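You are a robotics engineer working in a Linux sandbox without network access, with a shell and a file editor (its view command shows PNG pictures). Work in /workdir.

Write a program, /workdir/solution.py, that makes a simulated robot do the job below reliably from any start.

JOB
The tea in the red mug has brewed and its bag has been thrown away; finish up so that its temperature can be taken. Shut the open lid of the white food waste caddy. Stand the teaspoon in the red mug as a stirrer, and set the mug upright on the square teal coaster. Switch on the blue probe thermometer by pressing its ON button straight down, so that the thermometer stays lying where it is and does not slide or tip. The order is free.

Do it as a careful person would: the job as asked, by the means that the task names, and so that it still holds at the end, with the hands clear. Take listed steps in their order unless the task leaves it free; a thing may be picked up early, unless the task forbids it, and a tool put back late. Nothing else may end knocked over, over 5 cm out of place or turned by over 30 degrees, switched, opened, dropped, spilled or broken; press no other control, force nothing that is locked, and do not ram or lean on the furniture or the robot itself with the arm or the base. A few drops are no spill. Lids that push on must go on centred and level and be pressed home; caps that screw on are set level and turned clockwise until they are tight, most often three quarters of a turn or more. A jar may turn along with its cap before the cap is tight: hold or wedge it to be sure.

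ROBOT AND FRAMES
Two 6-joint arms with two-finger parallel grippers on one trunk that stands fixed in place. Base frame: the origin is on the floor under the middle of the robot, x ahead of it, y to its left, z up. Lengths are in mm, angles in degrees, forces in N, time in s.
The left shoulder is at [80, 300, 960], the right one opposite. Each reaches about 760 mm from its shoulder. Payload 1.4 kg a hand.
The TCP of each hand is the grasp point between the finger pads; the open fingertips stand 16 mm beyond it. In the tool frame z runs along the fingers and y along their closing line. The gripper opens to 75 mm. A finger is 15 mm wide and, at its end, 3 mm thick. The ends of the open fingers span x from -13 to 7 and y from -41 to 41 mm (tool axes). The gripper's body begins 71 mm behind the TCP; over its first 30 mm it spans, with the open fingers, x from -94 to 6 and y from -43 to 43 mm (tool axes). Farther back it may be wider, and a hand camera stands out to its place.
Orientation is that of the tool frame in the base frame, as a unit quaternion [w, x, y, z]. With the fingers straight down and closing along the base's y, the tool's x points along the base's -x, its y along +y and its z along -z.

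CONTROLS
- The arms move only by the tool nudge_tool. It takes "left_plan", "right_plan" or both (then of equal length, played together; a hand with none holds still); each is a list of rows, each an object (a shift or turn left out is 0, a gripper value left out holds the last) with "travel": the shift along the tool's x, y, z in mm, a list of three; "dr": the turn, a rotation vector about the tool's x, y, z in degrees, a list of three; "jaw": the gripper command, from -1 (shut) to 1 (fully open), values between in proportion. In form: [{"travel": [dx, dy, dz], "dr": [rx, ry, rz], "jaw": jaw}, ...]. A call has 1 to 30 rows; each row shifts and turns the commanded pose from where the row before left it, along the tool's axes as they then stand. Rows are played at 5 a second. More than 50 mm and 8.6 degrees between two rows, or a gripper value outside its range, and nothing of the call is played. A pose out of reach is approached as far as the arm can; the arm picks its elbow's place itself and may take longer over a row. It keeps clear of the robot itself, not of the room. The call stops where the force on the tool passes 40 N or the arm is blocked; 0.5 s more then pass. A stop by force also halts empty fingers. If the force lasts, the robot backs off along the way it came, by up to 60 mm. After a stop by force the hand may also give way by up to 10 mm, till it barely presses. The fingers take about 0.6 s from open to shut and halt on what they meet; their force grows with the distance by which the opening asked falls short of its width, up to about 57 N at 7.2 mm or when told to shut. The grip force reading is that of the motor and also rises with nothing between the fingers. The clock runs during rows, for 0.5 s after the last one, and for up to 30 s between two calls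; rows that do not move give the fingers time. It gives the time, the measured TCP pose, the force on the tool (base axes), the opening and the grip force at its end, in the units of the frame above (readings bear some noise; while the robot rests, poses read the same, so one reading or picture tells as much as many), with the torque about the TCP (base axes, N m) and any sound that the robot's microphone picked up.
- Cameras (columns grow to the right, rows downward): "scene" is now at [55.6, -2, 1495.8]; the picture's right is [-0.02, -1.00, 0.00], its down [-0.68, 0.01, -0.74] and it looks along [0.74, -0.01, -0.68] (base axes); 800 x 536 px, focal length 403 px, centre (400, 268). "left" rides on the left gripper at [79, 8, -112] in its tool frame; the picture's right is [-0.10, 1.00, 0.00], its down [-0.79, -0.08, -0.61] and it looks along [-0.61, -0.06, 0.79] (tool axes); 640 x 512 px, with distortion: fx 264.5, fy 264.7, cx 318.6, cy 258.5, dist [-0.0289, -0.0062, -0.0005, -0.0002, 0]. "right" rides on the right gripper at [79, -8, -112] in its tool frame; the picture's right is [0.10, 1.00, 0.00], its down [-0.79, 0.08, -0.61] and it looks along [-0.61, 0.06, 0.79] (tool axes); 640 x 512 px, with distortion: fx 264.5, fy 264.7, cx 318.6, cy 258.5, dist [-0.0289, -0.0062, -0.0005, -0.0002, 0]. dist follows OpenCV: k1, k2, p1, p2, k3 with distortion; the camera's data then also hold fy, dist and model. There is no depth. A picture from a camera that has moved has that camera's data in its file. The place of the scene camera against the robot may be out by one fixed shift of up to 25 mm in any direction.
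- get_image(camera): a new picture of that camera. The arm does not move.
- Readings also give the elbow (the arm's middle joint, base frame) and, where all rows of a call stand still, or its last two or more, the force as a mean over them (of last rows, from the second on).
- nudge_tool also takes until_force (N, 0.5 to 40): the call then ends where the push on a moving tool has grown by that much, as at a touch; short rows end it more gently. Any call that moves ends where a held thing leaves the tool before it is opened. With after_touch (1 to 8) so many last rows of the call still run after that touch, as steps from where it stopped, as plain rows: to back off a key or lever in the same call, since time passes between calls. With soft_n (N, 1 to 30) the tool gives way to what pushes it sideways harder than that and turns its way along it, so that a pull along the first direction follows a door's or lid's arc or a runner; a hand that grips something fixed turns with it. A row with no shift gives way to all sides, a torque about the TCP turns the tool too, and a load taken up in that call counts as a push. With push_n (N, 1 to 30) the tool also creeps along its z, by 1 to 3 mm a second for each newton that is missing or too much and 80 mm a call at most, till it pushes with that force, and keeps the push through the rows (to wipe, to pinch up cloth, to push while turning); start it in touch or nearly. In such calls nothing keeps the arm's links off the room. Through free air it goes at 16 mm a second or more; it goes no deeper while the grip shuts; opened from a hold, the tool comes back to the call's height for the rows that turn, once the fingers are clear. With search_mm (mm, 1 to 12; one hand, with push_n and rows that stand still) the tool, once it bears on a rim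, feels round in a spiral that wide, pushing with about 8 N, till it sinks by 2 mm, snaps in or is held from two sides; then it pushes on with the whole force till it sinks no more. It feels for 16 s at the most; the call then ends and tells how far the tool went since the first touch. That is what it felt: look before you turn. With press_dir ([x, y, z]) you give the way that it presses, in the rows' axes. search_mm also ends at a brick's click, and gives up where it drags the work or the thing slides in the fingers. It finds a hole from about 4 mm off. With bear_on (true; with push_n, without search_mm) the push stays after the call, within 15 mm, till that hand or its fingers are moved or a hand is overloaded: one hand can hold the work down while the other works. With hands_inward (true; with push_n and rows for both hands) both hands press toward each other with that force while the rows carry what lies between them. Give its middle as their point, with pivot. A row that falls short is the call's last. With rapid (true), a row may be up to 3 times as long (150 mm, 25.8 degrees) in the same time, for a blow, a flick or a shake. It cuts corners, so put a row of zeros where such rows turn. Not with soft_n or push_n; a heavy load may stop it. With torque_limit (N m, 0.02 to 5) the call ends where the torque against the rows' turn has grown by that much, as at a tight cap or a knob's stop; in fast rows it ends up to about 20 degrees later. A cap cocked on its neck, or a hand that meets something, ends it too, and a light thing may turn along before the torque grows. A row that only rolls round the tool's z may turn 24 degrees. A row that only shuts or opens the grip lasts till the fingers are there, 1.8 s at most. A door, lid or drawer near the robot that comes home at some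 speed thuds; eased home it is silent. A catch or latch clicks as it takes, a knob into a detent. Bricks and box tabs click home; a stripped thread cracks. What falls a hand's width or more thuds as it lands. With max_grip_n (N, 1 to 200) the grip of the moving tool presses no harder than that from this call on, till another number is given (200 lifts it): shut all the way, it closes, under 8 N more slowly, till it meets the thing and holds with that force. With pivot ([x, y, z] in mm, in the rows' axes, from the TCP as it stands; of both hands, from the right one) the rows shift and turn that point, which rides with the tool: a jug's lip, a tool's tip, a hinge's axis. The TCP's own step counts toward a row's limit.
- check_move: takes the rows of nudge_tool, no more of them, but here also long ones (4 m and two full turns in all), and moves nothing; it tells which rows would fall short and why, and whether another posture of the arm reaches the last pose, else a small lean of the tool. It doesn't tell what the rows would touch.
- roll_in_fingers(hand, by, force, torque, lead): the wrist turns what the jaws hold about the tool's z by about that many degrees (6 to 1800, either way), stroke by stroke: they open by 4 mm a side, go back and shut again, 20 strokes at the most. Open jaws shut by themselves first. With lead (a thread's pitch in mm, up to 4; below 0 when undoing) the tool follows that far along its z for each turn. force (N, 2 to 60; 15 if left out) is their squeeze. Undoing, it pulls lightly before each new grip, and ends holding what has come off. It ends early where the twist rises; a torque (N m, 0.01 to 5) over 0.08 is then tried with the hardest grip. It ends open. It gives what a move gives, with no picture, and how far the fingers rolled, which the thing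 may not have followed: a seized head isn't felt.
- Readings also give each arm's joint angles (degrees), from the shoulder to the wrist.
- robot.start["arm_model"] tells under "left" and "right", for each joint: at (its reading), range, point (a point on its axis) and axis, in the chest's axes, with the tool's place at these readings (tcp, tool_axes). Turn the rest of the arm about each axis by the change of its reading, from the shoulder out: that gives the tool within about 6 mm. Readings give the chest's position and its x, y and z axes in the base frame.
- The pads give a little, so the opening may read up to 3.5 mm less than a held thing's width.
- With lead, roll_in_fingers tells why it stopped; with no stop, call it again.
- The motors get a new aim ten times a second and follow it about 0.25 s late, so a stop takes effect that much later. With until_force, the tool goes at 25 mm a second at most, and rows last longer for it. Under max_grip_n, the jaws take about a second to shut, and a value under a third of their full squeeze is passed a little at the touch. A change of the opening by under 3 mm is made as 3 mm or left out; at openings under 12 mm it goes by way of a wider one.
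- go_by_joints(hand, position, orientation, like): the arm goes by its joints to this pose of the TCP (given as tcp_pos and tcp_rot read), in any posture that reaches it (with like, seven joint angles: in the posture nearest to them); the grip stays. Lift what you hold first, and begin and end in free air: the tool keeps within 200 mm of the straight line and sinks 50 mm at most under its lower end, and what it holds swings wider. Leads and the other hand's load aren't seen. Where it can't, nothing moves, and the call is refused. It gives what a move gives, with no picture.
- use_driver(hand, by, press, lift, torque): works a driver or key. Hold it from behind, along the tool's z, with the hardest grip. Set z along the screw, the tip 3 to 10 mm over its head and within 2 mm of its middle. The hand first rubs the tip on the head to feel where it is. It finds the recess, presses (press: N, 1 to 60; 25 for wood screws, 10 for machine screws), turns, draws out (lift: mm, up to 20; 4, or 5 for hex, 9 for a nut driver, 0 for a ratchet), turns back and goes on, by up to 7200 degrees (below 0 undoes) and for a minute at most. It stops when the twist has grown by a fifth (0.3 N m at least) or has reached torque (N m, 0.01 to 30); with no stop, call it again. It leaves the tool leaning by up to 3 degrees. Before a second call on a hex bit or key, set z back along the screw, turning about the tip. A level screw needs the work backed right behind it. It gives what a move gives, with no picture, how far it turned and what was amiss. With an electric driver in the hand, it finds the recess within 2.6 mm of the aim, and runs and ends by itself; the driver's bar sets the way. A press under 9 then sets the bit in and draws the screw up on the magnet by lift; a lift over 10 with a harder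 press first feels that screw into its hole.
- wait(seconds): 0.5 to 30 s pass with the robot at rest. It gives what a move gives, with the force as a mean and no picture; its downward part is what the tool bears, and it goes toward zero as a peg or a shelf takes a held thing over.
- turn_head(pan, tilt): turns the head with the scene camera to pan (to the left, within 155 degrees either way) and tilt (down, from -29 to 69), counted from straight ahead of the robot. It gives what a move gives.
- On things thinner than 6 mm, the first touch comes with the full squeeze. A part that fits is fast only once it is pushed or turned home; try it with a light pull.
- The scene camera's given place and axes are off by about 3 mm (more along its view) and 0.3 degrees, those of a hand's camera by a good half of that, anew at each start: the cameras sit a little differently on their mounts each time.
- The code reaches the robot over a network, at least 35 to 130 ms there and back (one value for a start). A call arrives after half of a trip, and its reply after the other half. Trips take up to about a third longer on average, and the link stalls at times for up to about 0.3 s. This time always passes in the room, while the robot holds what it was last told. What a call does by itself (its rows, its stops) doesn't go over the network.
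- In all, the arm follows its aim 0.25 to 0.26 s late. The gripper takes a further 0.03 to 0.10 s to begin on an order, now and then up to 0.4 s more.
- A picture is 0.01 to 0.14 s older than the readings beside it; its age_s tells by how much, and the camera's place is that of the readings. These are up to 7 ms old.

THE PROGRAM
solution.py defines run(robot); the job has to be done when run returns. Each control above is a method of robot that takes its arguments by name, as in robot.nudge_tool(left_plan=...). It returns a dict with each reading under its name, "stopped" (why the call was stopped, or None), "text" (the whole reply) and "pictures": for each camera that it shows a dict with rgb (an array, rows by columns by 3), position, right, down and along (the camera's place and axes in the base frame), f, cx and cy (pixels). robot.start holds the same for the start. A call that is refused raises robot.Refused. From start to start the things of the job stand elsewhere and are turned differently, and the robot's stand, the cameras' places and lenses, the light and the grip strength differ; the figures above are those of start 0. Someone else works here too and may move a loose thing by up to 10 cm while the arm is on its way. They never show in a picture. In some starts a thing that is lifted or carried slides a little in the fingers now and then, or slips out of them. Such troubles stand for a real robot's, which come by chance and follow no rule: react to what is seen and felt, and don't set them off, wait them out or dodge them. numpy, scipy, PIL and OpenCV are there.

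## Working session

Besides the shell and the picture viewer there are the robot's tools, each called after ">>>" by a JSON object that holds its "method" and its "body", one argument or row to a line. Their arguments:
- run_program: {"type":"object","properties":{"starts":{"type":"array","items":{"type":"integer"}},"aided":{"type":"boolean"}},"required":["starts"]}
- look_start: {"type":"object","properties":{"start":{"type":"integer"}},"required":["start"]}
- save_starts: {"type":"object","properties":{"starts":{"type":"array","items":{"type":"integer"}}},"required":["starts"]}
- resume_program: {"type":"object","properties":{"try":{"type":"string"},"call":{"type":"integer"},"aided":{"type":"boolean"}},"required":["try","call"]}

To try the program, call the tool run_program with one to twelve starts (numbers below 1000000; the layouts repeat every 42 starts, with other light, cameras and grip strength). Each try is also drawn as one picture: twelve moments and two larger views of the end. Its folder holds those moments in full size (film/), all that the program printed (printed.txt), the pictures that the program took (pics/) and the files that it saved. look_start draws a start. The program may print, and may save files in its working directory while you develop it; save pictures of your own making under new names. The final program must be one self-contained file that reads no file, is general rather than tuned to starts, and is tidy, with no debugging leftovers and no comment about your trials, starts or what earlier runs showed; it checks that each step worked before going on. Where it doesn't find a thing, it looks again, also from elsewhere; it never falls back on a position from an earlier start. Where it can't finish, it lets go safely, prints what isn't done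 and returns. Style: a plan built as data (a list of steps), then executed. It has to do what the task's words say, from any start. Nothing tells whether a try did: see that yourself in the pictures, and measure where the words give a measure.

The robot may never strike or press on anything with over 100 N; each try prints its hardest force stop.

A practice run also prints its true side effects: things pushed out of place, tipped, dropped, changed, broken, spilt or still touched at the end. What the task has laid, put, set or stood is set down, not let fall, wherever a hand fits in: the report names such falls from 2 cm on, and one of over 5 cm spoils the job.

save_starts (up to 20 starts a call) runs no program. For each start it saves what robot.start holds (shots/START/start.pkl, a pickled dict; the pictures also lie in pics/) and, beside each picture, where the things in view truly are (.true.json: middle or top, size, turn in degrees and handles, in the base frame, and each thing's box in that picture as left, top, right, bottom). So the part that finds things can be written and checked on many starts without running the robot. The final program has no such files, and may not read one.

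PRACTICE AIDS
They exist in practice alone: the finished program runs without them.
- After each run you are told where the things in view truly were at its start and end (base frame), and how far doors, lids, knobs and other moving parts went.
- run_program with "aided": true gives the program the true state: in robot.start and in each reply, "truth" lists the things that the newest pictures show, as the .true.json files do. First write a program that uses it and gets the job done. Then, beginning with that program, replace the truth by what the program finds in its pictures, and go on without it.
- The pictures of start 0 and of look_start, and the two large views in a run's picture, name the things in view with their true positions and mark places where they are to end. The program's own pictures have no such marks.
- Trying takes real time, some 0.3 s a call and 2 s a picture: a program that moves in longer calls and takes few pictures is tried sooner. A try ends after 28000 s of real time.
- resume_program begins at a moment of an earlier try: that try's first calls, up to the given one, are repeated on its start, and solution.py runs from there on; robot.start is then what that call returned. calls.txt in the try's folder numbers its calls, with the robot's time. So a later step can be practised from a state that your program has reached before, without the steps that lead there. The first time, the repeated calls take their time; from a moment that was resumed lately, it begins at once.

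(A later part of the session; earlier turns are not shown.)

```bash
cd /workdir && cat src/30_view.py src/40_see.py
```

```text
# ---------------------------------------------------------------- pictures

def without_cast(rgb):
    """The picture with its pale colours made grey on the whole."""
    pixels = rgb[::4, ::4].reshape(-1, 3)
    high, low = pixels.max(axis=1), pixels.min(axis=1)
    pale = pixels[(low > 0.78 * high) & (low > 40) & (high < 240)]
    return rgb * np.median(pale.mean(axis=1, keepdims=True) / pale, axis=0) if len(pale) > 100 else rgb


class View:
    """A picture with its camera."""

    def __init__(self, picture):
        self.rgb = np.ascontiguousarray(picture["rgb"])
        axes = np.stack([picture["right"], picture["down"], picture["along"]], axis=1)
        self.pose = Pose(np.array(picture["position"], float), Rotation.from_matrix(axes).as_matrix())
        self.focal = np.array([picture["f"], picture.get("fy", picture["f"])])
        self.centre = np.array([picture["cx"], picture["cy"]]) - 0.5
        self.radial = np.array(picture.get("dist", np.zeros(5)))[:2]
        self.clear = np.ones(self.rgb.shape[:2], np.uint8)
        self.smooth = cv2.GaussianBlur(without_cast(self.rgb.astype(np.float32)), (0, 0), 0.6)

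    def stretch(self, xy):
        r2 = np.minimum((xy ** 2).sum(-1, keepdims=True), 3.0)
        return 1 + self.radial[0] * r2 + self.radial[1] * r2 ** 2

    def project(self, points):
        local = self.pose.local(points)
        xy = local[..., :2] / np.maximum(local[..., 2:], 1e-3)
        return self.centre + self.focal * xy * self.stretch(xy)

    def rays(self, pixels):
        xy = seen = (np.asarray(pixels, float) - self.centre) / self.focal
        for _ in range(6):
            xy = seen / self.stretch(xy)
        return vectors(xy[..., 0], xy[..., 1], 1) @ self.pose.rot.T

    def on_level(self, pixels, height):
        """Where the pixels' rays meet a level plane."""
        rays = self.rays(pixels)
        return self.pose.pos + rays * (height - self.pose.pos[2]) / np.minimum(rays[..., 2:], -1e-3)

    def colours(self, pixels):
        return sample(self.smooth, pixels)

    def shows(self, pixels):
        """Whether pixels lie in the picture and are not covered by the robot."""
        return sample(self.clear, pixels) > 0

    def hide(self, points, margin=0):
        """Marks the convex hull of points as covered."""
        ahead = points[self.pose.local(points)[:, 2] > 5]
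        if len(ahead) > 2:
            hull = cv2.convexHull(np.clip(self.project(ahead), -4000, 4000).astype(np.int32))
            cv2.fillConvexPoly(self.clear, hull, 0)
            cv2.polylines(self.clear, [hull], True, 0, 2 * margin + 1)


def sample(image, pixels):
    """The image's values at an array of pixels; zero outside."""
    shape = pixels.shape[:-1] + image.shape[2:]
    if not pixels.size:
        return np.zeros(shape)
    places = np.clip(pixels, -9, 9000).astype(np.float32).reshape(-1, pixels.shape[-2], 2)
    return cv2.remap(image, places, None, cv2.INTER_LINEAR).reshape(shape)


def edge_planes(view):
    """Normals of the planes through the camera and the picture's straight edges, with weights."""
    grey = cv2.cvtColor(view.rgb, cv2.COLOR_RGB2GRAY)
    grey = (255 * (grey / 255.0) ** 0.6).astype(np.uint8)
    found = cv2.createLineSegmentDetector().detect(grey)[0]
    ends = np.zeros((0, 2, 2)) if found is None else found.reshape(-1, 2, 2)
    length = norm(ends[:, 0] - ends[:, 1])
    keep = (length > 18) & view.shows(ends).all(axis=1) & view.shows(ends.mean(axis=1))
    rays = view.rays(ends[keep])
    return unit(np.cross(rays[:, 0], rays[:, 1])), np.minimum(length[keep], 80) / 40


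def off_square(normals):
    """Degrees by which each edge misses the nearest of the room's three directions."""
    return np.degrees(np.abs(normals).min(axis=-1))


def room_turn(view):
    """The small turn that makes the picture's edges plumb, level and square, and its support."""
    normals, weight = edge_planes(view)
    if len(normals) < 12:
        return np.zeros(3), 0.0
    trials = vectors(*grid(*[np.arange(-9, 9.1, 1.5)] * 3))
    misses = off_square(normals @ inverse(from_vector(trials)))
    best = trials[np.argmax(np.exp(-(misses / 1.2) ** 2) @ weight)]
    for scale in (0.8, 0.3):
        best = least_squares(lambda v: off_square(normals @ from_vector(v).T) * weight, best,
                             loss="arctan", f_scale=scale).x
    return best, weight[off_square(normals @ from_vector(best).T) < 0.6].sum()


# ---------------------------------------------------------------- finding things in pictures

# How a colour stands out: weights of red, green and blue, scaled so that a clear edge gives a contrast of 1.
TINTS = {"red": [4, -2, -2], "teal": [-7, 3.5, 3.5], "blue": [-7, 0, 7], "green": [-13, 29, -16]}
# Ranges of hue and the least saturation, to find patches worth a closer look, with the height of their middle.
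PATCHES = {"mug": (-16, 14, 0.5, 46), "coaster": (150, 192, 0.3, 6), "thermometer": (190, 225, 0.25, 12),
           "caddy": (58, 125, 0.13, 197)}
# The turns to try at a likely place, and how far to search around it.
HUNTS = {"mug": (range(-180, 180, 12), 24), "coaster": (range(-45, 45, 10), 24), "spoon": ((-6, 0, 6), 4),
         "thermometer": (range(-180, 180, 10), 24), "caddy": (range(-20, 21, 10), 48)}
# The share of its outline that a picture has to bear out for a thing to count as seen.
LEAST_SUPPORT = 0.58

Contour = namedtuple("Contour", "points pixels normals tints share")
Fix = namedtuple("Fix", "pose support")


def contour(view, thing, others=(), spacing=3.0):
    """Points at which a thing's colours should end in a picture, with the outward normals there."""
    points, ahead, colours = [], [], []
    for part in thing.parts:
        edges = part.outline(thing.pose.local(view.pose.pos)).reshape(-1, 2, 3)
        ends = view.project(thing.pose.carry(edges))
        length = np.minimum(norm(ends[:, 1] - ends[:, 0]), 500)
        at = np.arange(spacing / 2, length.sum(), spacing)
        i = np.searchsorted(np.cumsum(length), at)
        way = edges[i, 0] - edges[i, 1]
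        points.append(edges[i, 1] + way * ((np.cumsum(length)[i] - at) / length[i])[:, None])
        ahead.append(points[-1] + 0.1 * unit(way))
        colours += [part.colour] * len(at)
    points, colours = np.vstack(points), np.array(colours, str)
    pixels = view.project(thing.pose.carry(points))
    normals = unit(view.project(thing.pose.carry(np.vstack(ahead))) - pixels)[:, ::-1] * [1, -1]
    rays = view.rays(pixels + np.array([-2.2, -0.7, 0.7, 2.2])[:, None, None] * normals)
    parts = [(t.pose, part) for t in (thing, *others) for part in t.parts]
    runs = [part.hit(pose.local(view.pose.pos), rays @ pose.rot) for pose, part in parts]
    across = np.array([part.colour for _, part in parts] + [""])[np.argmin(runs + [np.full(rays.shape[:2], 1e6)], axis=0)]
    outward = across[1] == colours
    normals, across = np.where(outward[:, None], normals, -normals), np.where(outward, across, across[::-1])
    tints = np.array([TINTS.get(a, -np.array(TINTS.get(b, [0, 0, 0]))) for a, b in across[1:3].T]).reshape(-1, 3)
    narrow = (np.isin(across[1:3], list(TINTS)) & (across[1:3] != across[::3])).any(axis=0)
    clean = (across[1] == colours) & (across[2] != colours) & ~narrow & (colours != "covered")
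    keep = clean & view.shows(pixels - 3 * normals) & view.shows(pixels + 3 * normals)
    share = keep.sum() / max(clean.sum(), 1)
    return Contour(points[keep], pixels[keep], normals[keep], tints[keep].astype(np.float32), share)


def contrast(view, pixels, line, reach):
    """How much the picture changes across a contour, in the sense that its colours call for; 1 is a clear edge."""
    inner, outer = (view.colours(pixels + side * reach * line.normals) for side in (-1, 1))
    level = inner.sum(-1) + 30, outer.sum(-1) + 30
    tinted = ((inner - outer) * line.tints).sum(-1) / np.minimum(np.maximum(*level), 1.5 * np.minimum(*level) + 60)
    return np.where(line.tints.any(-1), tinted, np.abs(np.log((inner + 10) / (outer + 10))).max(axis=-1) / 0.33)


def clarity(view, pixels, line):
    """From 0 to 1, how clearly the picture has an edge at each point of a contour; mere texture doesn't count."""
    def step(offsets):
        return np.abs(np.log((view.colours(pixels + offsets) + 10) / (view.colours(pixels - offsets) + 10))).max(axis=-1)

    plain = (step(1.5 * line.normals) - step(1.5 * line.normals[:, ::-1] * [1, -1])) / 0.16
    return np.clip(np.where(line.tints.any(-1), contrast(view, pixels, line, 1.5), plain), 0, 1)


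def search(view, thing, others, turns, span, step, heights=(0,)):
    """Tries a thing at places and turns around its pose, and gives it in the best."""
    shifts = vectors(*grid(*[np.arange(-span, span + 0.1, step)] * 2, heights))
    size = step * view.focal[0] / norm(thing.pose.pos - view.pose.pos)
    best = -np.inf, thing.pose
    for angle in turns:
        pose = Pose(thing.pose.pos, turn(2, angle) @ thing.pose.rot)
        line = contour(view, thing.at(pose), others, max(2.5, size))
        pixels = view.project(pose.carry(line.points) + shifts[:, None])
        value = np.clip(contrast(view, pixels, line, max(1.5, 0.7 * size)), -0.2, 1) - 0.4
        score = (value * view.shows(pixels)).sum(axis=1) - 0.004 * abs(angle) - 0.002 * norm(shifts)
        if score.max() > best[0]:
            best = score.max(), pose + shifts[score.argmax()]
    return thing.at(best[1])


def snap(view, thing, others, spread, reaches=(7, 4, 3, 2), pivot=None):
    """Fits a thing's contour to the picture's edges.

    Spread tells how far it may shift and turn, in its own axes or those of a pivot."""
    def moved(x):
        return pivot @ Pose(x[..., :3], from_vector(x[..., 3:])) @ pivot.undone() @ thing.pose

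    pivot = pivot or thing.pose
    x, firmness = np.zeros(6), np.diag(1.0 / np.square(spread))
    for reach in reaches:
        line = contour(view, thing.at(moved(x)), others)
        if len(line.points) < 8:
            return Fix(thing.pose, 0.0)
        offsets = np.arange(-reach, reach + 0.1, 0.25)[:, None]
        inner, outer = (view.colours(line.pixels + (offsets[..., None] + side) * line.normals) for side in (-0.8, 0.8))
        slope = np.where(line.tints.any(-1), ((inner - outer) * line.tints).sum(-1), np.abs(inner - outer).sum(-1))
        found = offsets[(slope * np.exp(-0.5 * (offsets / reach) ** 2)).argmax(axis=0)]
        edge = line.pixels + found * line.normals
        trust = clarity(view, edge, line) * (np.abs(found[:, 0]) < reach)
        for _ in range(4):
            pixels = view.project(moved(x + 0.1 * np.eye(7, 6, -1)).carry(line.points))
            miss = ((pixels - edge) * line.normals).sum(-1)
            slopes, weight = (miss[1:] - miss[0]) / 0.1, 0.4 * trust / (1 + (miss[0] / (0.3 * reach)) ** 2)
            x = x - np.linalg.solve((slopes * weight) @ slopes.T + firmness, (slopes * weight) @ miss[0] + firmness @ x)
    return Fix(moved(x), clarity(view, pixels[0], line).mean() * min(1.0, 0.4 + 1.5 * line.share))


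def plainness(view, spoon):
    """The share of a spoon's length along which the ground is alike on both its sides."""
    x = np.linspace(-70, 70, 20)
    sides = vectors(x, np.where(x > 20, 21, 13) * np.array([[1], [-1]]), 0)
    pixels = view.project(spoon.carry(sides))
    light = np.log(view.colours(pixels).sum(axis=-1) + 30)
    return np.mean((np.abs(light[0] - light[1]) < 0.45) | ~view.shows(pixels).all(axis=0))


def patch_seeds(view, thing):
    """Places on the worktop that lie under patches of the thing's colour."""
    low, high, saturation, height = PATCHES[thing.name]
    hue, strength, light = np.moveaxis(cv2.cvtColor(view.smooth, cv2.COLOR_RGB2HSV), -1, 0)
    mask = (np.abs(wrap(hue - (low + high) / 2)) < (high - low) / 2) & (strength > saturation) & (light > 35)
    mask = cv2.morphologyEx(mask.astype(np.uint8) * view.clear, cv2.MORPH_CLOSE, np.ones((3, 3)))
    _, _, stats, middles = cv2.connectedComponentsWithStats(cv2.morphologyEx(mask, cv2.MORPH_OPEN, np.ones((3, 3))))
    places = view.on_level(middles[1:], WORKTOP + height)
    area = stats[1:, cv2.CC_STAT_AREA] * (view.pose.local(places)[:, 2] / view.focal[0]) ** 2
    likely = (area > 500) & (area < 20000) & in_bounds(places)
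    back = 55 if thing.name == "caddy" else 0
    return [lying(x + back, y, 0) for x, y, _ in places[likely][np.argsort(-area[likely])[:5]]]


def in_bounds(places):
    """Whether places lie in the part of the worktop that the work could be on."""
    return (places[..., 0] > 300) & (places[..., 0] < 900) & (np.abs(places[..., 1]) < 620)


def spoon_seeds(view, spoon, others, count=10):
    """Poses in which the spoon's outline runs along edges of the worktop as seen from above."""
    cell = 2.0
    x, y = np.meshgrid(np.arange(300, 860, cell), np.arange(-480, 480, cell), indexing="ij")
    pixels = view.project(vectors(x, y, WORKTOP + 5))
    free = copy.copy(view)
    free.clear = view.clear.copy()
    for other in others:
        for part in other.parts:
            free.hide(other.pose.carry(part.points), margin=2)
    shown = cv2.erode(free.shows(pixels).astype(np.uint8), np.ones((3, 3)))
    light = np.log(view.colours(pixels) + 10)
    slope = ((cv2.Sobel(light, cv2.CV_32F, 0, 1) + 1j * cv2.Sobel(light, cv2.CV_32F, 1, 0)) ** 2).mean(axis=-1)
    edges = (shown * slope / (np.abs(slope) + 0.25)).astype(np.complex64)
    above = copy.copy(view)
    above.pose = Pose(np.array([0, 0, WORKTOP + view.focal[0]]), turn(0, 180))
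    above.clear = np.ones_like(view.clear)
    line = contour(above, spoon.at(lying(0, 0, 0)), spacing=2)
    yaws, scores = np.arange(0, 360, 4), []
    for yaw in yaws:
        kernel = np.zeros((75, 75), np.complex64)
        cells = np.round(apply(turn(2, yaw), line.points)[:, :2] / cell).astype(int) + 37
        np.add.at(kernel, tuple(cells.T), np.exp(2j * np.radians(yaw - bearing(line.normals))))
        scores.append(sum(cv2.filter2D(part(edges).copy(), -1, part(kernel).copy()) for part in (np.real, np.imag)))
    best, seeds = np.max(scores, axis=0) * (x < 790), []
    for _ in range(count):
        i, j = np.unravel_index(best.argmax(), best.shape)
        seeds.append(lying(x[i, j], y[i, j], yaws[np.argmax([score[i, j] for score in scores])]))
        best[max(i - 12, 0):i + 13, max(j - 12, 0):j + 13] = -np.inf
    return seeds


def front_edge(view):
    """The x of the worktop's front edge, where the dark top ends above the pale doors."""
    x, y = np.meshgrid(np.arange(250, 560, 2.0), np.arange(-260, 260, 4.0), indexing="ij")
    pixels = view.project(vectors(x, y, WORKTOP - 30))
    light, shown = np.log(view.colours(pixels).sum(axis=-1) + 30), view.shows(pixels)
    drop = np.clip(light[:-6] - light[6:], -0.6, 0.6) * shown[:-6] * shown[6:]
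    return x[drop.sum(axis=1).argmax() + 3, 0]


def refine(view, thing, others, turns, span):
    """The best fit of a thing that stands on the worktop within a span of its pose."""
    thing = search(view, thing, others, turns, span, span / 4)
    again = turns if thing.name == "mug" else (-6, -3, 0, 3, 6)
    thing = search(view, thing, others, again, 6, 2, heights=(-6, 0, 6))
    fix = snap(view, thing, others, [30, 30, 5, 0.3, 0.3, 10])
    if thing.name == "spoon":
        return Fix(fix.pose, fix.support * plainness(view, fix.pose))
    return fix


def hunt(view, thing, others):
    """Fits of a thing at each likely place in a picture."""
    seeds = spoon_seeds(view, thing, others) if thing.name == "spoon" else patch_seeds(view, thing)
    return [refine(view, thing.at(seed), others, *HUNTS[thing.name]) for seed in seeds]


def best_fit(fits):
    return max(fits, key=lambda fix: fix.support, default=Fix(None, 0.0))


def lid_opening(view, lid, caddy):
    """The angle at which a caddy's lid stands."""
    trials = [lid.at(caddy.pose @ lid_pose(angle)) for angle in range(0, 81, 4)]
    fix = best_fit(snap(view, trial, [caddy], [0.7, 0.7, 0.7, 0.1, 10, 0.1], (5, 3, 2)) for trial in trials)
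    return to_vector(caddy.pose.rot.T @ fix.pose.rot)[1], fix.support
```

```bash
cd /workdir && cat src/50_hand.py src/60_plan.py
```

```text
# ---------------------------------------------------------------- one arm

STIFFNESS = np.array([80.0, 80.0, 80.0, 10.0, 10.0, 10.0])
FRICTION = np.array([0.2, 0.55, 0.4, 0.3, 0.3, 0.28])
FINGER_BALLS = 10


def gripper_outline(opening):
    """Convex pieces of the gripper, as corner points in the tool's axes."""
    half = opening / 2
    finger = np.array([[7, 0, 16], [-13, 0, 16], [7, 4, 16], [-13, 4, 16], [7, 0, -30], [7, 12, -30],
                       [-8, 0, -71], [-8, 28, -71], [-80, 0, -71], [-80, 28, -71]], float) + [0, half, 0]
    reach = max(48, half + 28)
    return [finger, finger * [1, -1, 1], box([-94, -reach, -90], [-2, reach, -68]),
            box([-80, -45, -200], [-8, 45, -90])]


def fingertip(rot):
    """The way from the TCP to the lowest point of the fingertips, for tool axes."""
    tips = Pose(np.zeros(3), rot).carry([[7, 0, 14], [2, 0, 16], [-5, 0, 15]])
    return np.take_along_axis(tips, tips[..., 2:].argmin(axis=-2)[..., None], axis=-2)[..., 0, :]


class Hand:
    """One arm. Its poses are the read ones, turned by the joints' measured zero errors."""

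    def __init__(self, robot, side):
        self.robot, self.side = robot, side
        self.sign = 1 if side == "left" else -1
        self.linkage = Linkage(robot.start["arm_model"][side], np.array(robot.start["chest position"]))
        self.errors, self.offset, self.heard = np.zeros(6), np.zeros(3), ""
        self.take(robot.start)
        self.mount = self.pose().undone() @ View(robot.start["pictures"][side]).pose
        self.aim, self.force = self.here, np.zeros(3)
        self.load = self.way_out = None

    def take(self, reply):
        """Keeps a reply's readings."""
        w, x, y, z = reply[f"{self.side}_tcp_rot"]
        read = Pose(np.array(reply[f"{self.side}_tcp_pos"]), Rotation.from_quat([x, y, z, w]).as_matrix())
        self.here, self.opening = self.linkage.angles(read), reply[f"{self.side}_grip_width"]
        self.heard += str(reply.get("heard", ""))

    def pose(self, angles=None):
        """The tool's true pose, now or at the given joint angles."""
        return self.linkage.pose((self.here if angles is None else angles) + self.errors) + -self.offset

    def angles(self, pose):
        return self.linkage.angles(pose + self.offset) - self.errors

    def balls(self, angles, opening):
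        """Middles and radii of balls that cover the fingers, the hand with its camera, and the arm."""
        finger = np.array([[1, 2, 8, 9], [-3, 4, -12, 14], [-10, 7, -34, 20], [-22, 10, -55, 26], [-58, 10, -58, 20]])
        finger = finger + [0, opening / 2, 0, 0]
        body = [[-18, 26, -86, 25], [-18, -26, -86, 25], [-70, 26, -86, 25], [-70, -26, -86, 25], [-44, 0, -125, 42],
                [86, self.mount.pos[1], -121, 23], [52, 0, -126, 16], [18, 0, -132, 16]]
        tool = np.vstack([finger, finger * [1, -1, 1, 1], body])
        shares = [[0, 0, 0, 1], [0, 0, 1, 0], [0, .25, .75, 0], [0, .5, .5, 0], [0, .75, .25, 0], [0, 1, 0, 0],
                  [.3, .7, 0, 0], [.6, .4, 0, 0]]
        arm = shares @ self.linkage.joints(angles)
        return (np.concatenate([self.pose(angles).carry(tool[:, :3]), arm], axis=-2),
                np.r_[tool[:, 3], 45, 48, 42, 42, 45, 55, 50, 50])

    def calibrate(self, sightings):
        """Fits the zero errors to pairs of joint angles and the tool's axes seen there; gives the misfit."""
        angles, seen = (np.array(part) for part in zip(*sightings))
        joints, spread = [0, 3, 4, 5], np.array([0.7, 2.0, 2.0, 5.0])

        def misses(x):
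            rot = self.linkage.pose(angles + np.bincount(joints, x, 6)).rot
            return np.r_[to_vector(rot @ inverse(seen)).ravel(), 0.2 * x / spread]

        fit = least_squares(misses, np.zeros(4), loss="soft_l1", f_scale=0.3)
        self.errors = np.bincount(joints, fit.x, 6)
        # The read place is about right in the middle of the workspace.
        middle = self.linkage.angles(Pose(np.array([480, 200 * self.sign, 950]), aimed(-15 * self.sign, 20)))
        self.offset = self.linkage.pose(middle + self.errors).pos - self.linkage.pose(middle).pos
        return np.sort(norm(fit.fun[:-4].reshape(-1, 3)))

    def look(self):
        """A picture from this hand's camera, with its pose corrected and the gripper masked."""
        view = View(self.robot.get_image(camera=self.side)["pictures"][self.side])
        self.here = self.linkage.angles(view.pose @ self.mount.undone())
        view.pose = self.pose() @ self.mount
        for piece in gripper_outline(self.opening):
            view.hide(self.pose().carry(piece), margin=4)
        return view

    def give(self, angles, force):
        """How far the soft joints' aim must lead them for the tool to exert a force."""
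        return np.degrees(apply(self.linkage.levers(angles), force) / STIFFNESS)

    def send(self, rows):
        for i in range(0, len(rows), 30):
            try:
                reply = self.robot.nudge_tool(**{f"{self.side}_plan": rows[i:i + 30]})
                why = reply["stopped"] or next((key for key in reply if "as far as" in key), None)
            except self.robot.Refused as refusal:
                reply, why = self.robot.wait(seconds=0.5), refusal
            self.take(reply)
            if why:
                self.aim, self.force = self.here, np.zeros(3)
                raise Trouble(f"the {self.side} arm was stopped ({why})")

    def play(self, aims):
        """Sends joint aims as rows."""
        aims = np.clip(aims, self.linkage.limits[:, 0] + 0.5, self.linkage.limits[:, 1] - 0.5)
        pos, rot = self.linkage.pose(np.vstack([self.aim, aims]))
        rows = []
        for i in range(len(aims)):
            shift, twist, axes = pos[i + 1] - pos[i], to_vector(rot[i].T @ rot[i + 1]), rot[i]
            count = int(max(norm(shift) / 48, norm(twist) / 8.4)) + 1
            for _ in range(count):
                rows.append({"travel": (axes.T @ shift / count).tolist(), "dr": (twist / count).tolist()})
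                axes = axes @ from_vector(twist / count)
        self.aim = aims[-1]
        self.send(rows + [{"travel": [0, 0, 0]}])

    def follow(self, path, force=None, trim=False):
        """Goes through joint angles, a row each, leading the joints by their friction and load.

        A lead beyond friction fades on the way, unless the move is a small trim."""
        force = self.force if force is None else force
        lead = self.aim - self.here - self.give(self.here, self.force)
        drag = np.clip(lead, -FRICTION, FRICTION)
        rest, last, aims = lead - drag, self.here, []
        for i, angles in enumerate(path):
            share = (i + 1) / len(path)
            drag = drag + (0.6 if trim else 1) * (np.clip(drag + 4 * (angles - last), -FRICTION, FRICTION) - drag)
            give = self.give(angles, self.force + share * (force - self.force))
            aims.append(angles + give + drag + rest * (1 if trim else 1 - share))
            last = angles
        self.force = force
        self.play(np.array(aims))

    def go(self, pose, step=20.0, force=None):
        """Goes straight to a pose."""
        path = self.angles(straight(self.pose(), pose, step))
        if self.linkage.slack(path[-1]) < -3:
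            raise Trouble(f"a pose is out of the {self.side} arm's reach")
        self.follow(path, force)

    def settle(self, pose, within=1.2, tries=5):
        """Takes out what the soft joints left between the tool and a pose; gives what remains."""
        for _ in range(tries):
            now = self.pose()
            if max(norm(pose.pos - now.pos), norm(to_vector(pose.rot @ now.rot.T))) < within:
                break
            self.follow([self.here + 0.8 * (self.angles(pose) - self.here)], trim=True)
        return norm(pose.pos - self.pose().pos)

    def exert(self, force, rows=2):
        """Changes the force that the tool exerts where it stands."""
        change, self.force = self.give(self.here, force - self.force), force
        self.play(self.aim + np.outer(np.arange(1, rows + 1) / rows, change))

    def set_jaws(self, opening):
        if abs(opening - self.opening) > 2:
            self.send([{"jaw": opening / 37.5 - 1}] * 3)
        return self.opening

    def leave(self):
        """Stops pressing and backs out of the thing that it works at."""
        way, self.way_out = self.way_out, None
        if way is not None:
            if self.force.any():
                self.exert(np.zeros(3), rows=3)
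            self.follow(self.angles(straight(self.pose(), self.pose() + way, 8)))


# ---------------------------------------------------------------- keeping clear

def curve(controls, share):
    """Points on cubic curves, given by four control points each."""
    rest = 1 - share
    return np.hstack([rest ** 3, 3 * rest ** 2 * share, 3 * rest * share ** 2, share ** 3]) @ controls


def detours(start, end, spread, dice):
    """Batches of control points from start to end: the straight way first, then ever wider bends."""
    line = start + np.linspace(0, 1, 4)[:, None] * (end - start)
    yield line[None]
    for scale in (0.4, 1.0, 1.0, 1.6, 2.2):
        bend = dice.normal(size=(120, 1, len(start))) + 0.6 * dice.normal(size=(120, 4, len(start)))
        yield line + scale * bend * spread * np.array([0, 1, 1, 0])[:, None]


class Space:
    """What stands in the arms' way, and ways around it."""

    def __init__(self):
        things = make_mug(), make_caddy(), make_lid(), make_coaster(), make_thermometer(), make_spoon()
        self.things = {thing.name: thing for thing in things}
        self.room, self.front = [], None
        self.dice = np.random.default_rng(0)

    def known(self, but=()):
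        return [t for t in self.things.values() if t.pose is not None and t.name not in but]

    def room_for(self, thing, poses, but=()):
        """The gap that a thing would leave to the other things, in each of its poses."""
        middles = poses.carry(thing.balls[:, :3])
        gaps = [(other.gap(middles) - thing.balls[:, 3]).min(axis=-1) for other in self.known([thing.name, *but])]
        return np.min(gaps + [np.full(middles.shape[:-2], 200.0)], axis=0)

    def clearance(self, hand, angles, opening=None, touching=(), but=(), load=None):
        """The gap that an arm and its load leave, at each set of angles; the fingers may be touching things."""
        middles, radii = hand.balls(angles, hand.opening if opening is None else opening)
        gaps = [np.maximum(middles[..., 0] - 380, middles[..., 1] * hand.sign + 300) - radii]
        if load or hand.load:
            thing, hold = load or hand.load
            but, poses = [thing.name, *but], hand.pose(angles) @ hold
            gaps.append(self.room_for(thing, poses, touching)[..., None])
            if "worktop" not in touching:
                gaps.append(poses.carry(thing.balls[:, :3])[..., 2] - thing.balls[:, 3] - WORKTOP)
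        for thing in self.known(but) + self.room:
            first = FINGER_BALLS if thing.name in touching else 0
            gaps.append(thing.gap(middles[..., first:, :]) - radii[first:])
        return np.concatenate(gaps, axis=-1).min(axis=-1)

    def strain(self, hand, tools, **options):
        """How awkward each pose of the tool is; infinite where the arm cannot take it."""
        angles = hand.angles(tools)
        slack = hand.linkage.slack(angles)
        gap = np.zeros(slack.shape)
        gap[slack > 2] = self.clearance(hand, angles[slack > 2], **options)
        return np.where(gap > 5, 3 / np.maximum(slack, 2) + 8 / np.maximum(gap, 5), np.inf)

    def tightness(self, hand, paths, margin, **options):
        """By how much each path of joint angles comes too near to things; its ends may be near."""
        gaps, places = self.clearance(hand, paths, **options), hand.pose(paths).pos
        allowed = [gaps[:, [i]] - 4 + 0.1 * norm(places - places[:, [i]]) for i in (0, -1)]
        return (np.minimum(np.minimum(*allowed), margin) - gaps).max(axis=1)

    def travel(self, hand, goal, margin=25):
        """Takes an arm through free air to a pose."""
        share, end = np.linspace(0, 1, 30)[:, None], hand.angles(goal)
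        if hand.linkage.slack(end) < -2:
            raise Trouble(f"a pose is out of the {hand.side} arm's reach")
        for controls in detours(hand.here, end, np.array([20, 20, 30, 30, 20, 25]), self.dice):
            controls[:, 1:3] = np.clip(controls[:, 1:3], *hand.linkage.limits.T)
            paths = curve(controls, share)
            length = norm(np.diff(hand.pose(paths).pos, axis=1)).sum(axis=1)
            sweep = np.abs(np.diff(paths, axis=1)).max(axis=2).sum(axis=1)
            rows = np.where(self.tightness(hand, paths, margin) <= 0, np.maximum(length / 24, sweep / 4.5), np.inf)
            if np.isfinite(rows.min()):
                return hand.follow(curve(controls[rows.argmin()], eased(rows.min())))
        raise Trouble(f"no free way for the {hand.side} arm")

    def level_way(self, hand, load, start, end, lifted):
        """Joint angles, a row each, that take a load upright and low between two poses; None if there is no way.

        The way leads around things if it can, and else in an arch over the flat ones."""
        def arm_at(controls, share):
            x, y, z, yaw = np.moveaxis(curve(controls, share), -1, 0)
            return hand.angles(lying(x, y, yaw, z) @ load[1].undone())

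        share, turned = np.linspace(0, 1, 24)[:, None], wrap(end.yaw - start.yaw)
        for arch, twist in zip(*grid([0, 30] if lifted else [0], [turned, turned - 360 * np.sign(turned)])):
            ends = np.r_[start.pos, start.yaw], np.r_[end.pos, start.yaw + twist]
            for controls in detours(*ends, [50, 50, 0, 12], self.dice):
                controls[:, 1:3, 2] += arch
                paths, places = arm_at(controls, share), curve(controls, share)
                slack = hand.linkage.slack(paths)
                fits = slack.min(axis=1) > min(slack[0, 0], slack[0, -1], 2) - 3
                fits &= places[..., 0].min(axis=1) > min(self.front + 60, start.pos[0], end.pos[0]) - 1
                fits[fits] = self.tightness(hand, paths[fits], 14, opening=10, load=load,
                                            touching=["worktop", "coaster"] if lifted else ["worktop"]) <= 0
                if fits.any():
                    rows = np.where(fits, norm(np.diff(places * [1, 1, 1, 3], axis=1)).sum(axis=1) / 12, np.inf)
                    return arm_at(controls[rows.argmin()], eased(rows.min() + 1))
        return None

    def vantage(self, hands, points, distance, steep=55, avoid=()):
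        """The hand and the tool's pose that best show some points, from a place away from those to avoid."""
        middle, best = points.mean(axis=0), (np.inf, None, None)
        for hand in hands:
            swing, pitch, roll, away = grid(range(-60, 61, 15), range(-10, 95, 10), range(-60, 61, 30),
                                            distance * np.array([0.85, 1, 1.2, 1.45, 1.8]))
            rot = aimed(bearing(middle - hand.linkage.base) + swing, pitch, roll)
            sight = apply(rot, [-0.2, 0, 0.98])
            eye = middle - away[:, None] * sight
            tool = Pose(eye - apply(rot, hand.mount.pos), rot)
            angles = hand.angles(tool)
            local = (points - eye[:, None]) @ (rot @ hand.mount.rot)
            across, down = local[..., 0] / local[..., 2], local[..., 1] / local[..., 2]
            cost = 6 * ((np.abs(across) > 1) | (down < -0.88) | (down > -0.17)).mean(axis=1)
            cost += away / distance + np.abs(np.degrees(np.arcsin(-sight[:, 2])) - steep) / 30
            cost += (np.abs(swing) + np.abs(roll)) / 150 + 0.2 * (hand.sign * middle[1] < 0)
            for place in avoid:
                cost += 4 * (norm(eye - place) < 0.45 * distance)
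            usable = np.flatnonzero(hand.linkage.slack(angles) > 6)
            usable = usable[self.clearance(hand, angles[usable]) > 35]
            line = middle + np.linspace(0.3, 1, 8)[:, None] * (eye[usable, None] - middle)
            for thing in self.known():
                cost[usable] += 3 * (thing.gap(line).min(axis=1) < 15) * (thing.gap(middle) > 5)
            if len(usable) and cost[usable].min() < best[0]:
                best = cost[usable].min(), hand, tool.pick(usable[cost[usable].argmin()])
        if best[1] is None:
            raise Trouble("no place to look from")
        return best[1:]
```

```bash
cd /workdir && cat src/70_kitchen.py src/80_handling.py
```

```text
# ---------------------------------------------------------------- keeping track of the things

# From how far, and how steeply from above, a hand's camera sees each thing best.
VANTAGES = {"mug": (260, 58), "caddy": (360, 25), "coaster": (230, 55), "thermometer": (220, 65), "spoon": (210, 70)}
# Poses of the left tool (x, y, z, heading, pitch, roll) that overlook the worktop from its front edge.
LOOKOUTS = [(400, 270, 1080, -15, 45, 0), (400, 270, 1080, -25, 55, 45), (400, 270, 1080, -5, 35, -45),
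            (380, 160, 1100, -30, 30, 0), (380, 160, 1100, -20, 50, -40), (380, 160, 1100, -35, 40, 40)]
PARKED = (260, 440, 1060, 35, 20, 0)
RAISED = (300, 300, 1030, 0, 15, 0)


def posture(hand, x, y, z, heading, pitch, roll):
    """A pose given for the left tool, mirrored for the right."""
    return Pose(vectors(x, y * hand.sign, z), aimed(heading * hand.sign, pitch, roll * hand.sign))


def apart(one, other):
    return norm((one.pos - other.pos)[..., :2])


class Kitchen(Space):
    """The robot with what it knows of the work, which it keeps up by looking."""

    def __init__(self, robot):
        super().__init__()
        self.robot, self.hands = robot, [Hand(robot, "left"), Hand(robot, "right")]
        self.scene_shift, self.lookouts, self.doubted = np.zeros(3), {}, {name: [] for name in self.things}
        self.lid_angle, self.switched_on, self.setbacks = LID_OPEN, False, 0

    def park(self, but=None):
        for hand in self.hands:
            if hand is not but and norm(hand.pose().pos - posture(hand, *PARKED).pos) > 50:
                self.travel(hand, posture(hand, *PARKED))

    def reach(self, hand, pose):
        self.park(but=hand)
        self.travel(hand, pose)

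    def scene(self):
        """A picture from the head, with its place corrected and the arms masked."""
        view = View(self.robot.get_image(camera="scene")["pictures"]["scene"])
        view.pose += self.scene_shift
        for hand in self.hands:
            for middle, radius in zip(*hand.balls(hand.here, hand.opening)):
                view.hide(middle + 1.1 * radius * unit(box([-1] * 3, [1] * 3)), margin=3)
        return view

    def others(self, name):
        return self.known(but=[name, "lid"] if name == "caddy" else [name])

    def spot(self, view, name, turns=None):
        """A thing's pose in a picture, or None. It is sought first where it was."""
        thing, others, fits = self.things[name], self.others(name), []
        if thing.pose is not None:
            near = refine(view, thing, others, turns or HUNTS[name][0], 16)
            if near.support > LEAST_SUPPORT + 0.14:
                return near.pose
            fits.append(Fix(near.pose, near.support + 0.08))
        caddy = self.things["caddy"].pose
        for pose, support in hunt(view, thing, others):
            on_drainer = name == "spoon" and caddy is not None and pose.pos[1] > caddy.pos[1] + 150
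            if pose.pos[0] > self.front - 10 and not on_drainer:
                fits.append(Fix(pose, support - 0.25 * any(apart(pose, place) < 25 for place in self.doubted[name])))
        fix = best_fit(fits)
        return fix.pose if fix.support > LEAST_SUPPORT else None

    def note(self, name, pose, view, hand=None):
        """Keeps a thing's pose. What it floats or sinks by is an error of the hand's height or of the depth."""
        coaster = self.things["coaster"].pose
        raised = name == "mug" and coaster is not None and apart(pose, coaster) < 45
        error = pose.pos[2] - WORKTOP - COASTER_HEIGHT * raised
        way = UP if hand else pose.pos - view.pose.pos
        if hand:
            hand.offset = hand.offset + error * UP
        x, y, z = pose.pos - way * error / way[2]
        self.things[name].pose = lying(x, y, pose.yaw, z)
        if name == "caddy":
            self.things["lid"].pose = self.things[name].pose @ lid_pose(self.lid_angle)

    def glance(self, view, names):
        """Notes those things that a picture shows at a new place; gives the names of those it doesn't show."""
        missing = []
        for name in names:
            known, pose = self.things[name].pose, self.spot(view, name)
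            if pose is None:
                missing.append(name)
            elif known is None or apart(pose, known) > 14:
                self.note(name, pose, view)
        return missing

    def views(self):
        """Pictures of the worktop from one place after another."""
        self.park()
        yield self.scene()
        for hand, lookout in ((hand, lookout) for lookout in LOOKOUTS[3:] for hand in self.hands):
            self.reach(hand, posture(hand, *lookout))
            yield hand.look()

    def overview(self, *needed):
        """Looks where the things stand, from elsewhere too until the needed ones are found."""
        names = [name for name in VANTAGES if name in needed or self.things[name].pose is not None]
        for view in self.views():
            names = [name for name in self.glance(view, names) if name in needed]
            if not names:
                return
        raise Trouble(f"cannot find the {' and the '.join(names)}")

    def inspect(self, name):
        """Measures a thing from near by; gives the picture."""
        tried = []
        for _ in range(3):
            before = self.things[name].pose
            points = np.vstack([self.things[part].corners() for part in {name, "lid" if name == "caddy" else name}])
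            hand, tool = self.vantage(self.hands, points, *VANTAGES[name], avoid=tried)
            self.reach(hand, tool)
            view = hand.look()
            pose = self.spot(view, name)
            if pose is None:
                tried.append(view.pose.pos)
                self.overview(name)
                continue
            self.note(name, pose, view, hand)
            view.pose = hand.pose() @ hand.mount
            if apart(pose, before) < 30:
                return view
        self.doubted[name].append(before)
        self.things[name].pose = None if name == "spoon" else self.things[name].pose
        raise Trouble(f"cannot get a close view of the {name}")

    def track(self, hand, name):
        """Corrects a thing's pose from where the hand stands, and makes sure that it has stayed."""
        view, before = hand.look(), self.things[name].pose
        pose = self.spot(view, name, turns=(-6, 0, 6))
        if pose is None or apart(pose, before) > 16 or abs(wrap(pose.yaw - before.yaw)) > 20:
            raise Trouble(f"the {name} is not where it was")
        self.note(name, pose, view, hand)

    def calibrate(self, hand):
        """Measures an arm's zero errors by the room's plumb and level edges."""
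        hand.go(posture(hand, *RAISED), step=30)
        sightings, views = [], []
        for lookout in LOOKOUTS:
            hand.go(posture(hand, *lookout), step=30)
            view = hand.look()
            views.append((hand.here, view))
            twist, support = room_turn(view)
            if support > 8:
                sightings.append((hand.here, from_vector(twist) @ hand.pose().rot))
            if len(sightings) >= 3 and hand.calibrate(sightings)[2] < 0.7:
                self.lookouts[hand] = views
                break
        hand.go(posture(hand, *PARKED), step=30)

    def align(self, scene):
        """Fits a shift for each camera so that all agree on where the things stand."""
        views = [(2, scene)]
        for camera, hand in enumerate(self.hands):
            for angles, view in self.lookouts[hand]:
                view.pose = hand.pose(angles) @ hand.mount
                views.append((camera, view))
        things, sightings = self.known(but=["lid", "spoon"]), []
        for camera, view in views:
            for index, thing in enumerate(things):
                fix = refine(view, thing, self.others(thing.name), HUNTS[thing.name][0], 36)
                sight = fix.pose.pos - view.pose.pos
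                if fix.support > LEAST_SUPPORT + 0.1:
                    weight = (np.eye(3) - 0.8 * np.outer(unit(sight), unit(sight))) / (0.004 * norm(sight))
                    sightings.append((camera, index, fix.pose.pos, weight))
        camera, index, seen, weight = (np.array(part) for part in zip(*sightings))

        def misses(x):
            shifts, places = x[:9].reshape(3, 3), vectors(*x[9:].reshape(2, -1), WORKTOP)
            return np.r_[apply(weight, seen + shifts[camera] - places[index]).ravel(), (shifts.T / [6, 6, 15]).ravel()]

        first = np.r_[np.zeros(9), np.array([thing.pose.pos[:2] for thing in things]).T.ravel()]
        shifts = least_squares(misses, first, loss="soft_l1").x[:9].reshape(3, 3)
        for hand, shift in zip(self.hands, shifts):
            hand.offset = hand.offset - shift
        self.scene_shift = self.scene_shift + shifts[2]


# ---------------------------------------------------------------- picking and placing

# The tool's pose and its way out are in the thing's axes. A grasp that doesn't lift only slides the thing along.
Grasp = namedtuple("Grasp", "tool way_out opening cost lifts")
# How a thing is handled: the force that bears it, the press on the worktop while the fingers shut, its height in carrying.
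Handling = namedtuple("Handling", "grasps weight press height")


def mug_handling():
    """The mug is pinched by its wall, from over the rim, or by the sides of its handle."""
    grasps = []
    for pitch, short in ((30, 0), (40, 0), (50, 0), (58, 0), (66, 0), (66, 1), (73, 1)):
        slope = np.tan(np.radians(pitch))
        depth = min((35 - 5 * short) / slope, 28)
        past, aside = (-4, 29) if short else (min(depth * slope / 2, 10), 34)
        for heading, side in zip(*grid(range(0, 360, 15), (-90, 90))):
            rot, ahead = aimed(heading, pitch), along(heading)
            tip = aside * along(heading + side) + past * ahead + (MUG_HEIGHT - depth) * UP
            if abs(wrap(heading + side)) > 45:
                grasps.append(Grasp(Pose(tip - fingertip(rot), rot), (depth + 24) * UP - 24 * ahead, 32 + 4 * short,
                                    ((pitch - 45) / 20) ** 2 + 3 * short, pitch < 60))
    for pitch in (50, 58):
        rot = aimed(180, pitch)
        grasps.append(Grasp(Pose(vectors(65, 0, 66), rot), -55 * rot[:, 2], 40, 1.0, True))
    return Handling(grasps, MUG_WEIGHT, 0.0, 18)


def spoon_handling():
    """The spoon is pinched by the edges of its handle; only its raised neck allows the fingers a cant."""
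    grasps = []
    for spot, cant in ((-46, 0), (-28, 0), (-8, 0), (-8, -12), (-8, 12)):
        for heading, pitch in zip(*grid((0, 180), (-35, -28, -20, -10, 0, 10, 20, 30, 40))):
            rot = turn(0, cant) @ aimed(heading, pitch)
            grasps.append(Grasp(Pose(vectors(spot, 0, 0) - fingertip(rot), rot), -32 * rot[:, 2], 30,
                                (pitch / 35) ** 2 + abs(cant) / 10, True))
    return Handling(grasps, 0.0, 2.5, 28)


def resting_places(kitchen, thing):
    """Poses on the free middle of the worktop, where a thing can be put down for a new grip."""
    x, y, yaw = grid(kitchen.front + np.array([45, 85, 130, 180, 230, 280]), range(-210, 211, 60), range(0, 360, 20))
    places = lying(x, y, yaw)
    inside = (places.carry(thing.balls[:, :3])[..., 0] - thing.balls[:, 3]).min(axis=1) > kitchen.front + 22
    inside &= y < kitchen.things["caddy"].pose.pos[1] + 90
    return places.pick(inside & (kitchen.room_for(thing, places) > 28))


def grasp_costs(kitchen, thing, grasps, places, entries):
    """The cost of each hand's grasps (columns) at each place (rows); an entry is where the thing comes in from."""
    places = Pose(places.pos[:, None], places.rot[:, None])
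    tools = places @ joined([grasp.tool for grasp in grasps])
    ways_out = apply(places.rot, [grasp.way_out for grasp in grasps])
    ways_in = entries[:, None] * np.array([[grasp.lifts] for grasp in grasps])
    options = dict(opening=grasps[0].opening, touching=["worktop"], but=[thing.name])
    return np.hstack([sum(kitchen.strain(hand, tools + shift, **options) for shift in (0, ways_out, ways_in))
                      + [grasp.cost for grasp in grasps] for hand in kitchen.hands])


def first_move(kitchen, thing, handling, goals, entries):
    """Plans up to three moves that get a thing to one of the goals.

    Gives the hand, grasp, place and entry of the first move, and whether it is the last."""
    grasps, lift = handling.grasps, handling.height * UP
    rests = resting_places(kitchen, thing)
    lifts = np.tile([grasp.lifts for grasp in grasps], 2)
    here = grasp_costs(kitchen, thing, grasps, joined([thing.pose]), lift[None])[0]
    there = np.where(lifts, grasp_costs(kitchen, thing, grasps, goals, entries), np.inf)
    final = np.isfinite(here + there).any()
    if final:
        places, totals = goals, here + there
    else:
        places, entries = rests, np.tile(lift, (len(rests.pos), 1))
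        between = grasp_costs(kitchen, thing, grasps, rests, entries)
        onward, left = np.where(lifts, between, np.inf), np.full(len(rests.pos), np.inf)
        for _ in range(2):
            by_grasp = np.vstack([there, onward + left[:, None]]).min(axis=0)
            left = (onward + by_grasp).min(axis=1) + 8
        totals = here + between + left[:, None] + apart(rests, thing.pose)[:, None] / np.where(lifts, 200, 30)
    totals = totals + kitchen.setbacks * kitchen.dice.random(totals.shape[1])
    for row, column in zip(*np.unravel_index(np.argsort(totals, axis=None)[:60], totals.shape)):
        hand, grasp, place = kitchen.hands[column // len(grasps)], grasps[column % len(grasps)], places.pick(row)
        entry, start = entries[row] * grasp.lifts, thing.pose + lift * grasp.lifts
        if np.isfinite(totals[row, column]) and (place.tilt > 40 or kitchen.level_way(
                hand, (thing, grasp.tool.undone()), start, place + entry, grasp.lifts) is not None):
            return hand, grasp, place, entry, final
    raise Trouble(f"no grasp takes the {thing.name} where it has to go")


def check_hold(kitchen, hand):
    """Makes sure that the thing is still in the fingers, and measures how it sits there."""
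    thing, hold = hand.load
    thing.pose = hand.pose() @ hold
    if hand.opening < 2.5:
        hand.load, hand.way_out = None, 60 * UP
        raise Trouble(f"the {thing.name} slipped out of the fingers")
    view = hand.look()
    fix = snap(view, thing, [], [6, 1, 6, 1.5, 6, 1], reaches=(20, 14, 9, 6, 3, 2), pivot=hand.pose())
    if fix.support > 0.5:
        thing.pose = fix.pose
        hand.load = thing, hand.pose().undone() @ fix.pose


def pick_up(kitchen, hand, thing, handling, grasp):
    hand.set_jaws(grasp.opening)
    hover = thing.pose @ (grasp.tool + grasp.way_out)
    kitchen.reach(hand, hover)
    hand.settle(hover, within=3)
    kitchen.track(hand, thing.name)
    tool, hand.way_out = thing.pose @ grasp.tool, apply(thing.pose.rot, grasp.way_out)
    near = tool + (0.2 if handling.press else 0.75) * hand.way_out
    hand.go(near, step=6)
    hand.settle(near)
    hand.go(tool, step=5)
    if handling.press:
        hand.exert(-handling.press * UP)
    elif hand.settle(tool, within=2, tries=3) > 7:
        raise Trouble(f"the fingers do not get around the {thing.name}")
    if not 3 < hand.set_jaws(0) < 17:
        hand.set_jaws(grasp.opening)
        raise Trouble(f"the fingers did not get hold of the {thing.name}")
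    hand.load = thing, grasp.tool.undone()
    hand.exert(handling.weight * UP * (1 if grasp.lifts else 0.45), rows=4)
    if grasp.lifts:
        hand.go(tool + handling.height * UP, step=5)
        hand.settle(tool + handling.height * UP, within=3, tries=3)
    check_hold(kitchen, hand)


def bring(kitchen, hand, pose, lifted):
    """Takes the held thing to a pose."""
    start = hand.pose() @ hand.load[1]
    if max(start.tilt, pose.tilt) > 40:
        kitchen.travel(hand, pose @ hand.load[1].undone())
    else:
        way = kitchen.level_way(hand, hand.load, start, pose, lifted)
        if way is None:
            raise Trouble(f"no free way to carry the {hand.load[0].name}")
        hand.follow(way)
    check_hold(kitchen, hand)


def set_down(hand, place, entry, grasp):
    """Lowers the held thing until it is borne, opens and backs out."""
    thing, hold = hand.load
    tool = place @ hold.undone()
    hand.go(tool + entry, step=6)
    hand.settle(tool + entry, within=2, tries=3)
    hand.go(tool + -2 * UP, step=5)
    hand.exert(np.zeros(3), rows=4)
    let_go(hand, grasp.opening, apply(place.rot, grasp.way_out) + 0.4 * entry)


def let_go(hand, opening, way_out):
    thing, hold = hand.load
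    thing.pose, hand.load, hand.way_out = hand.pose() @ hold, None, way_out
    hand.set_jaws(opening)
    hand.leave()
    if thing.pose.tilt < 40:
        thing.pose = lying(*thing.pose.pos[:2], thing.pose.yaw)


def move(kitchen, thing, handling, goals, entries, target):
    """Moves a thing to one of the goals on a target, or else to where it can be gripped anew; tells which."""
    hand, grasp, place, entry, final = first_move(kitchen, thing, handling, goals, entries)
    origin, aimed_at, lift = thing.pose, target.pose, handling.height * UP * grasp.lifts
    try:
        pick_up(kitchen, hand, thing, handling, grasp)
        bring(kitchen, hand, place + entry, grasp.lifts)
        kitchen.glance(kitchen.scene(), [target.name])
        if final and target.pose is not aimed_at:
            raise Trouble(f"the {target.name} is not where it was")
    except Trouble:
        if hand.load:
            bring(kitchen, hand, origin + lift, grasp.lifts)
            set_down(hand, origin, lift, grasp)
        raise
    set_down(hand, place, entry, grasp)
    return final
```

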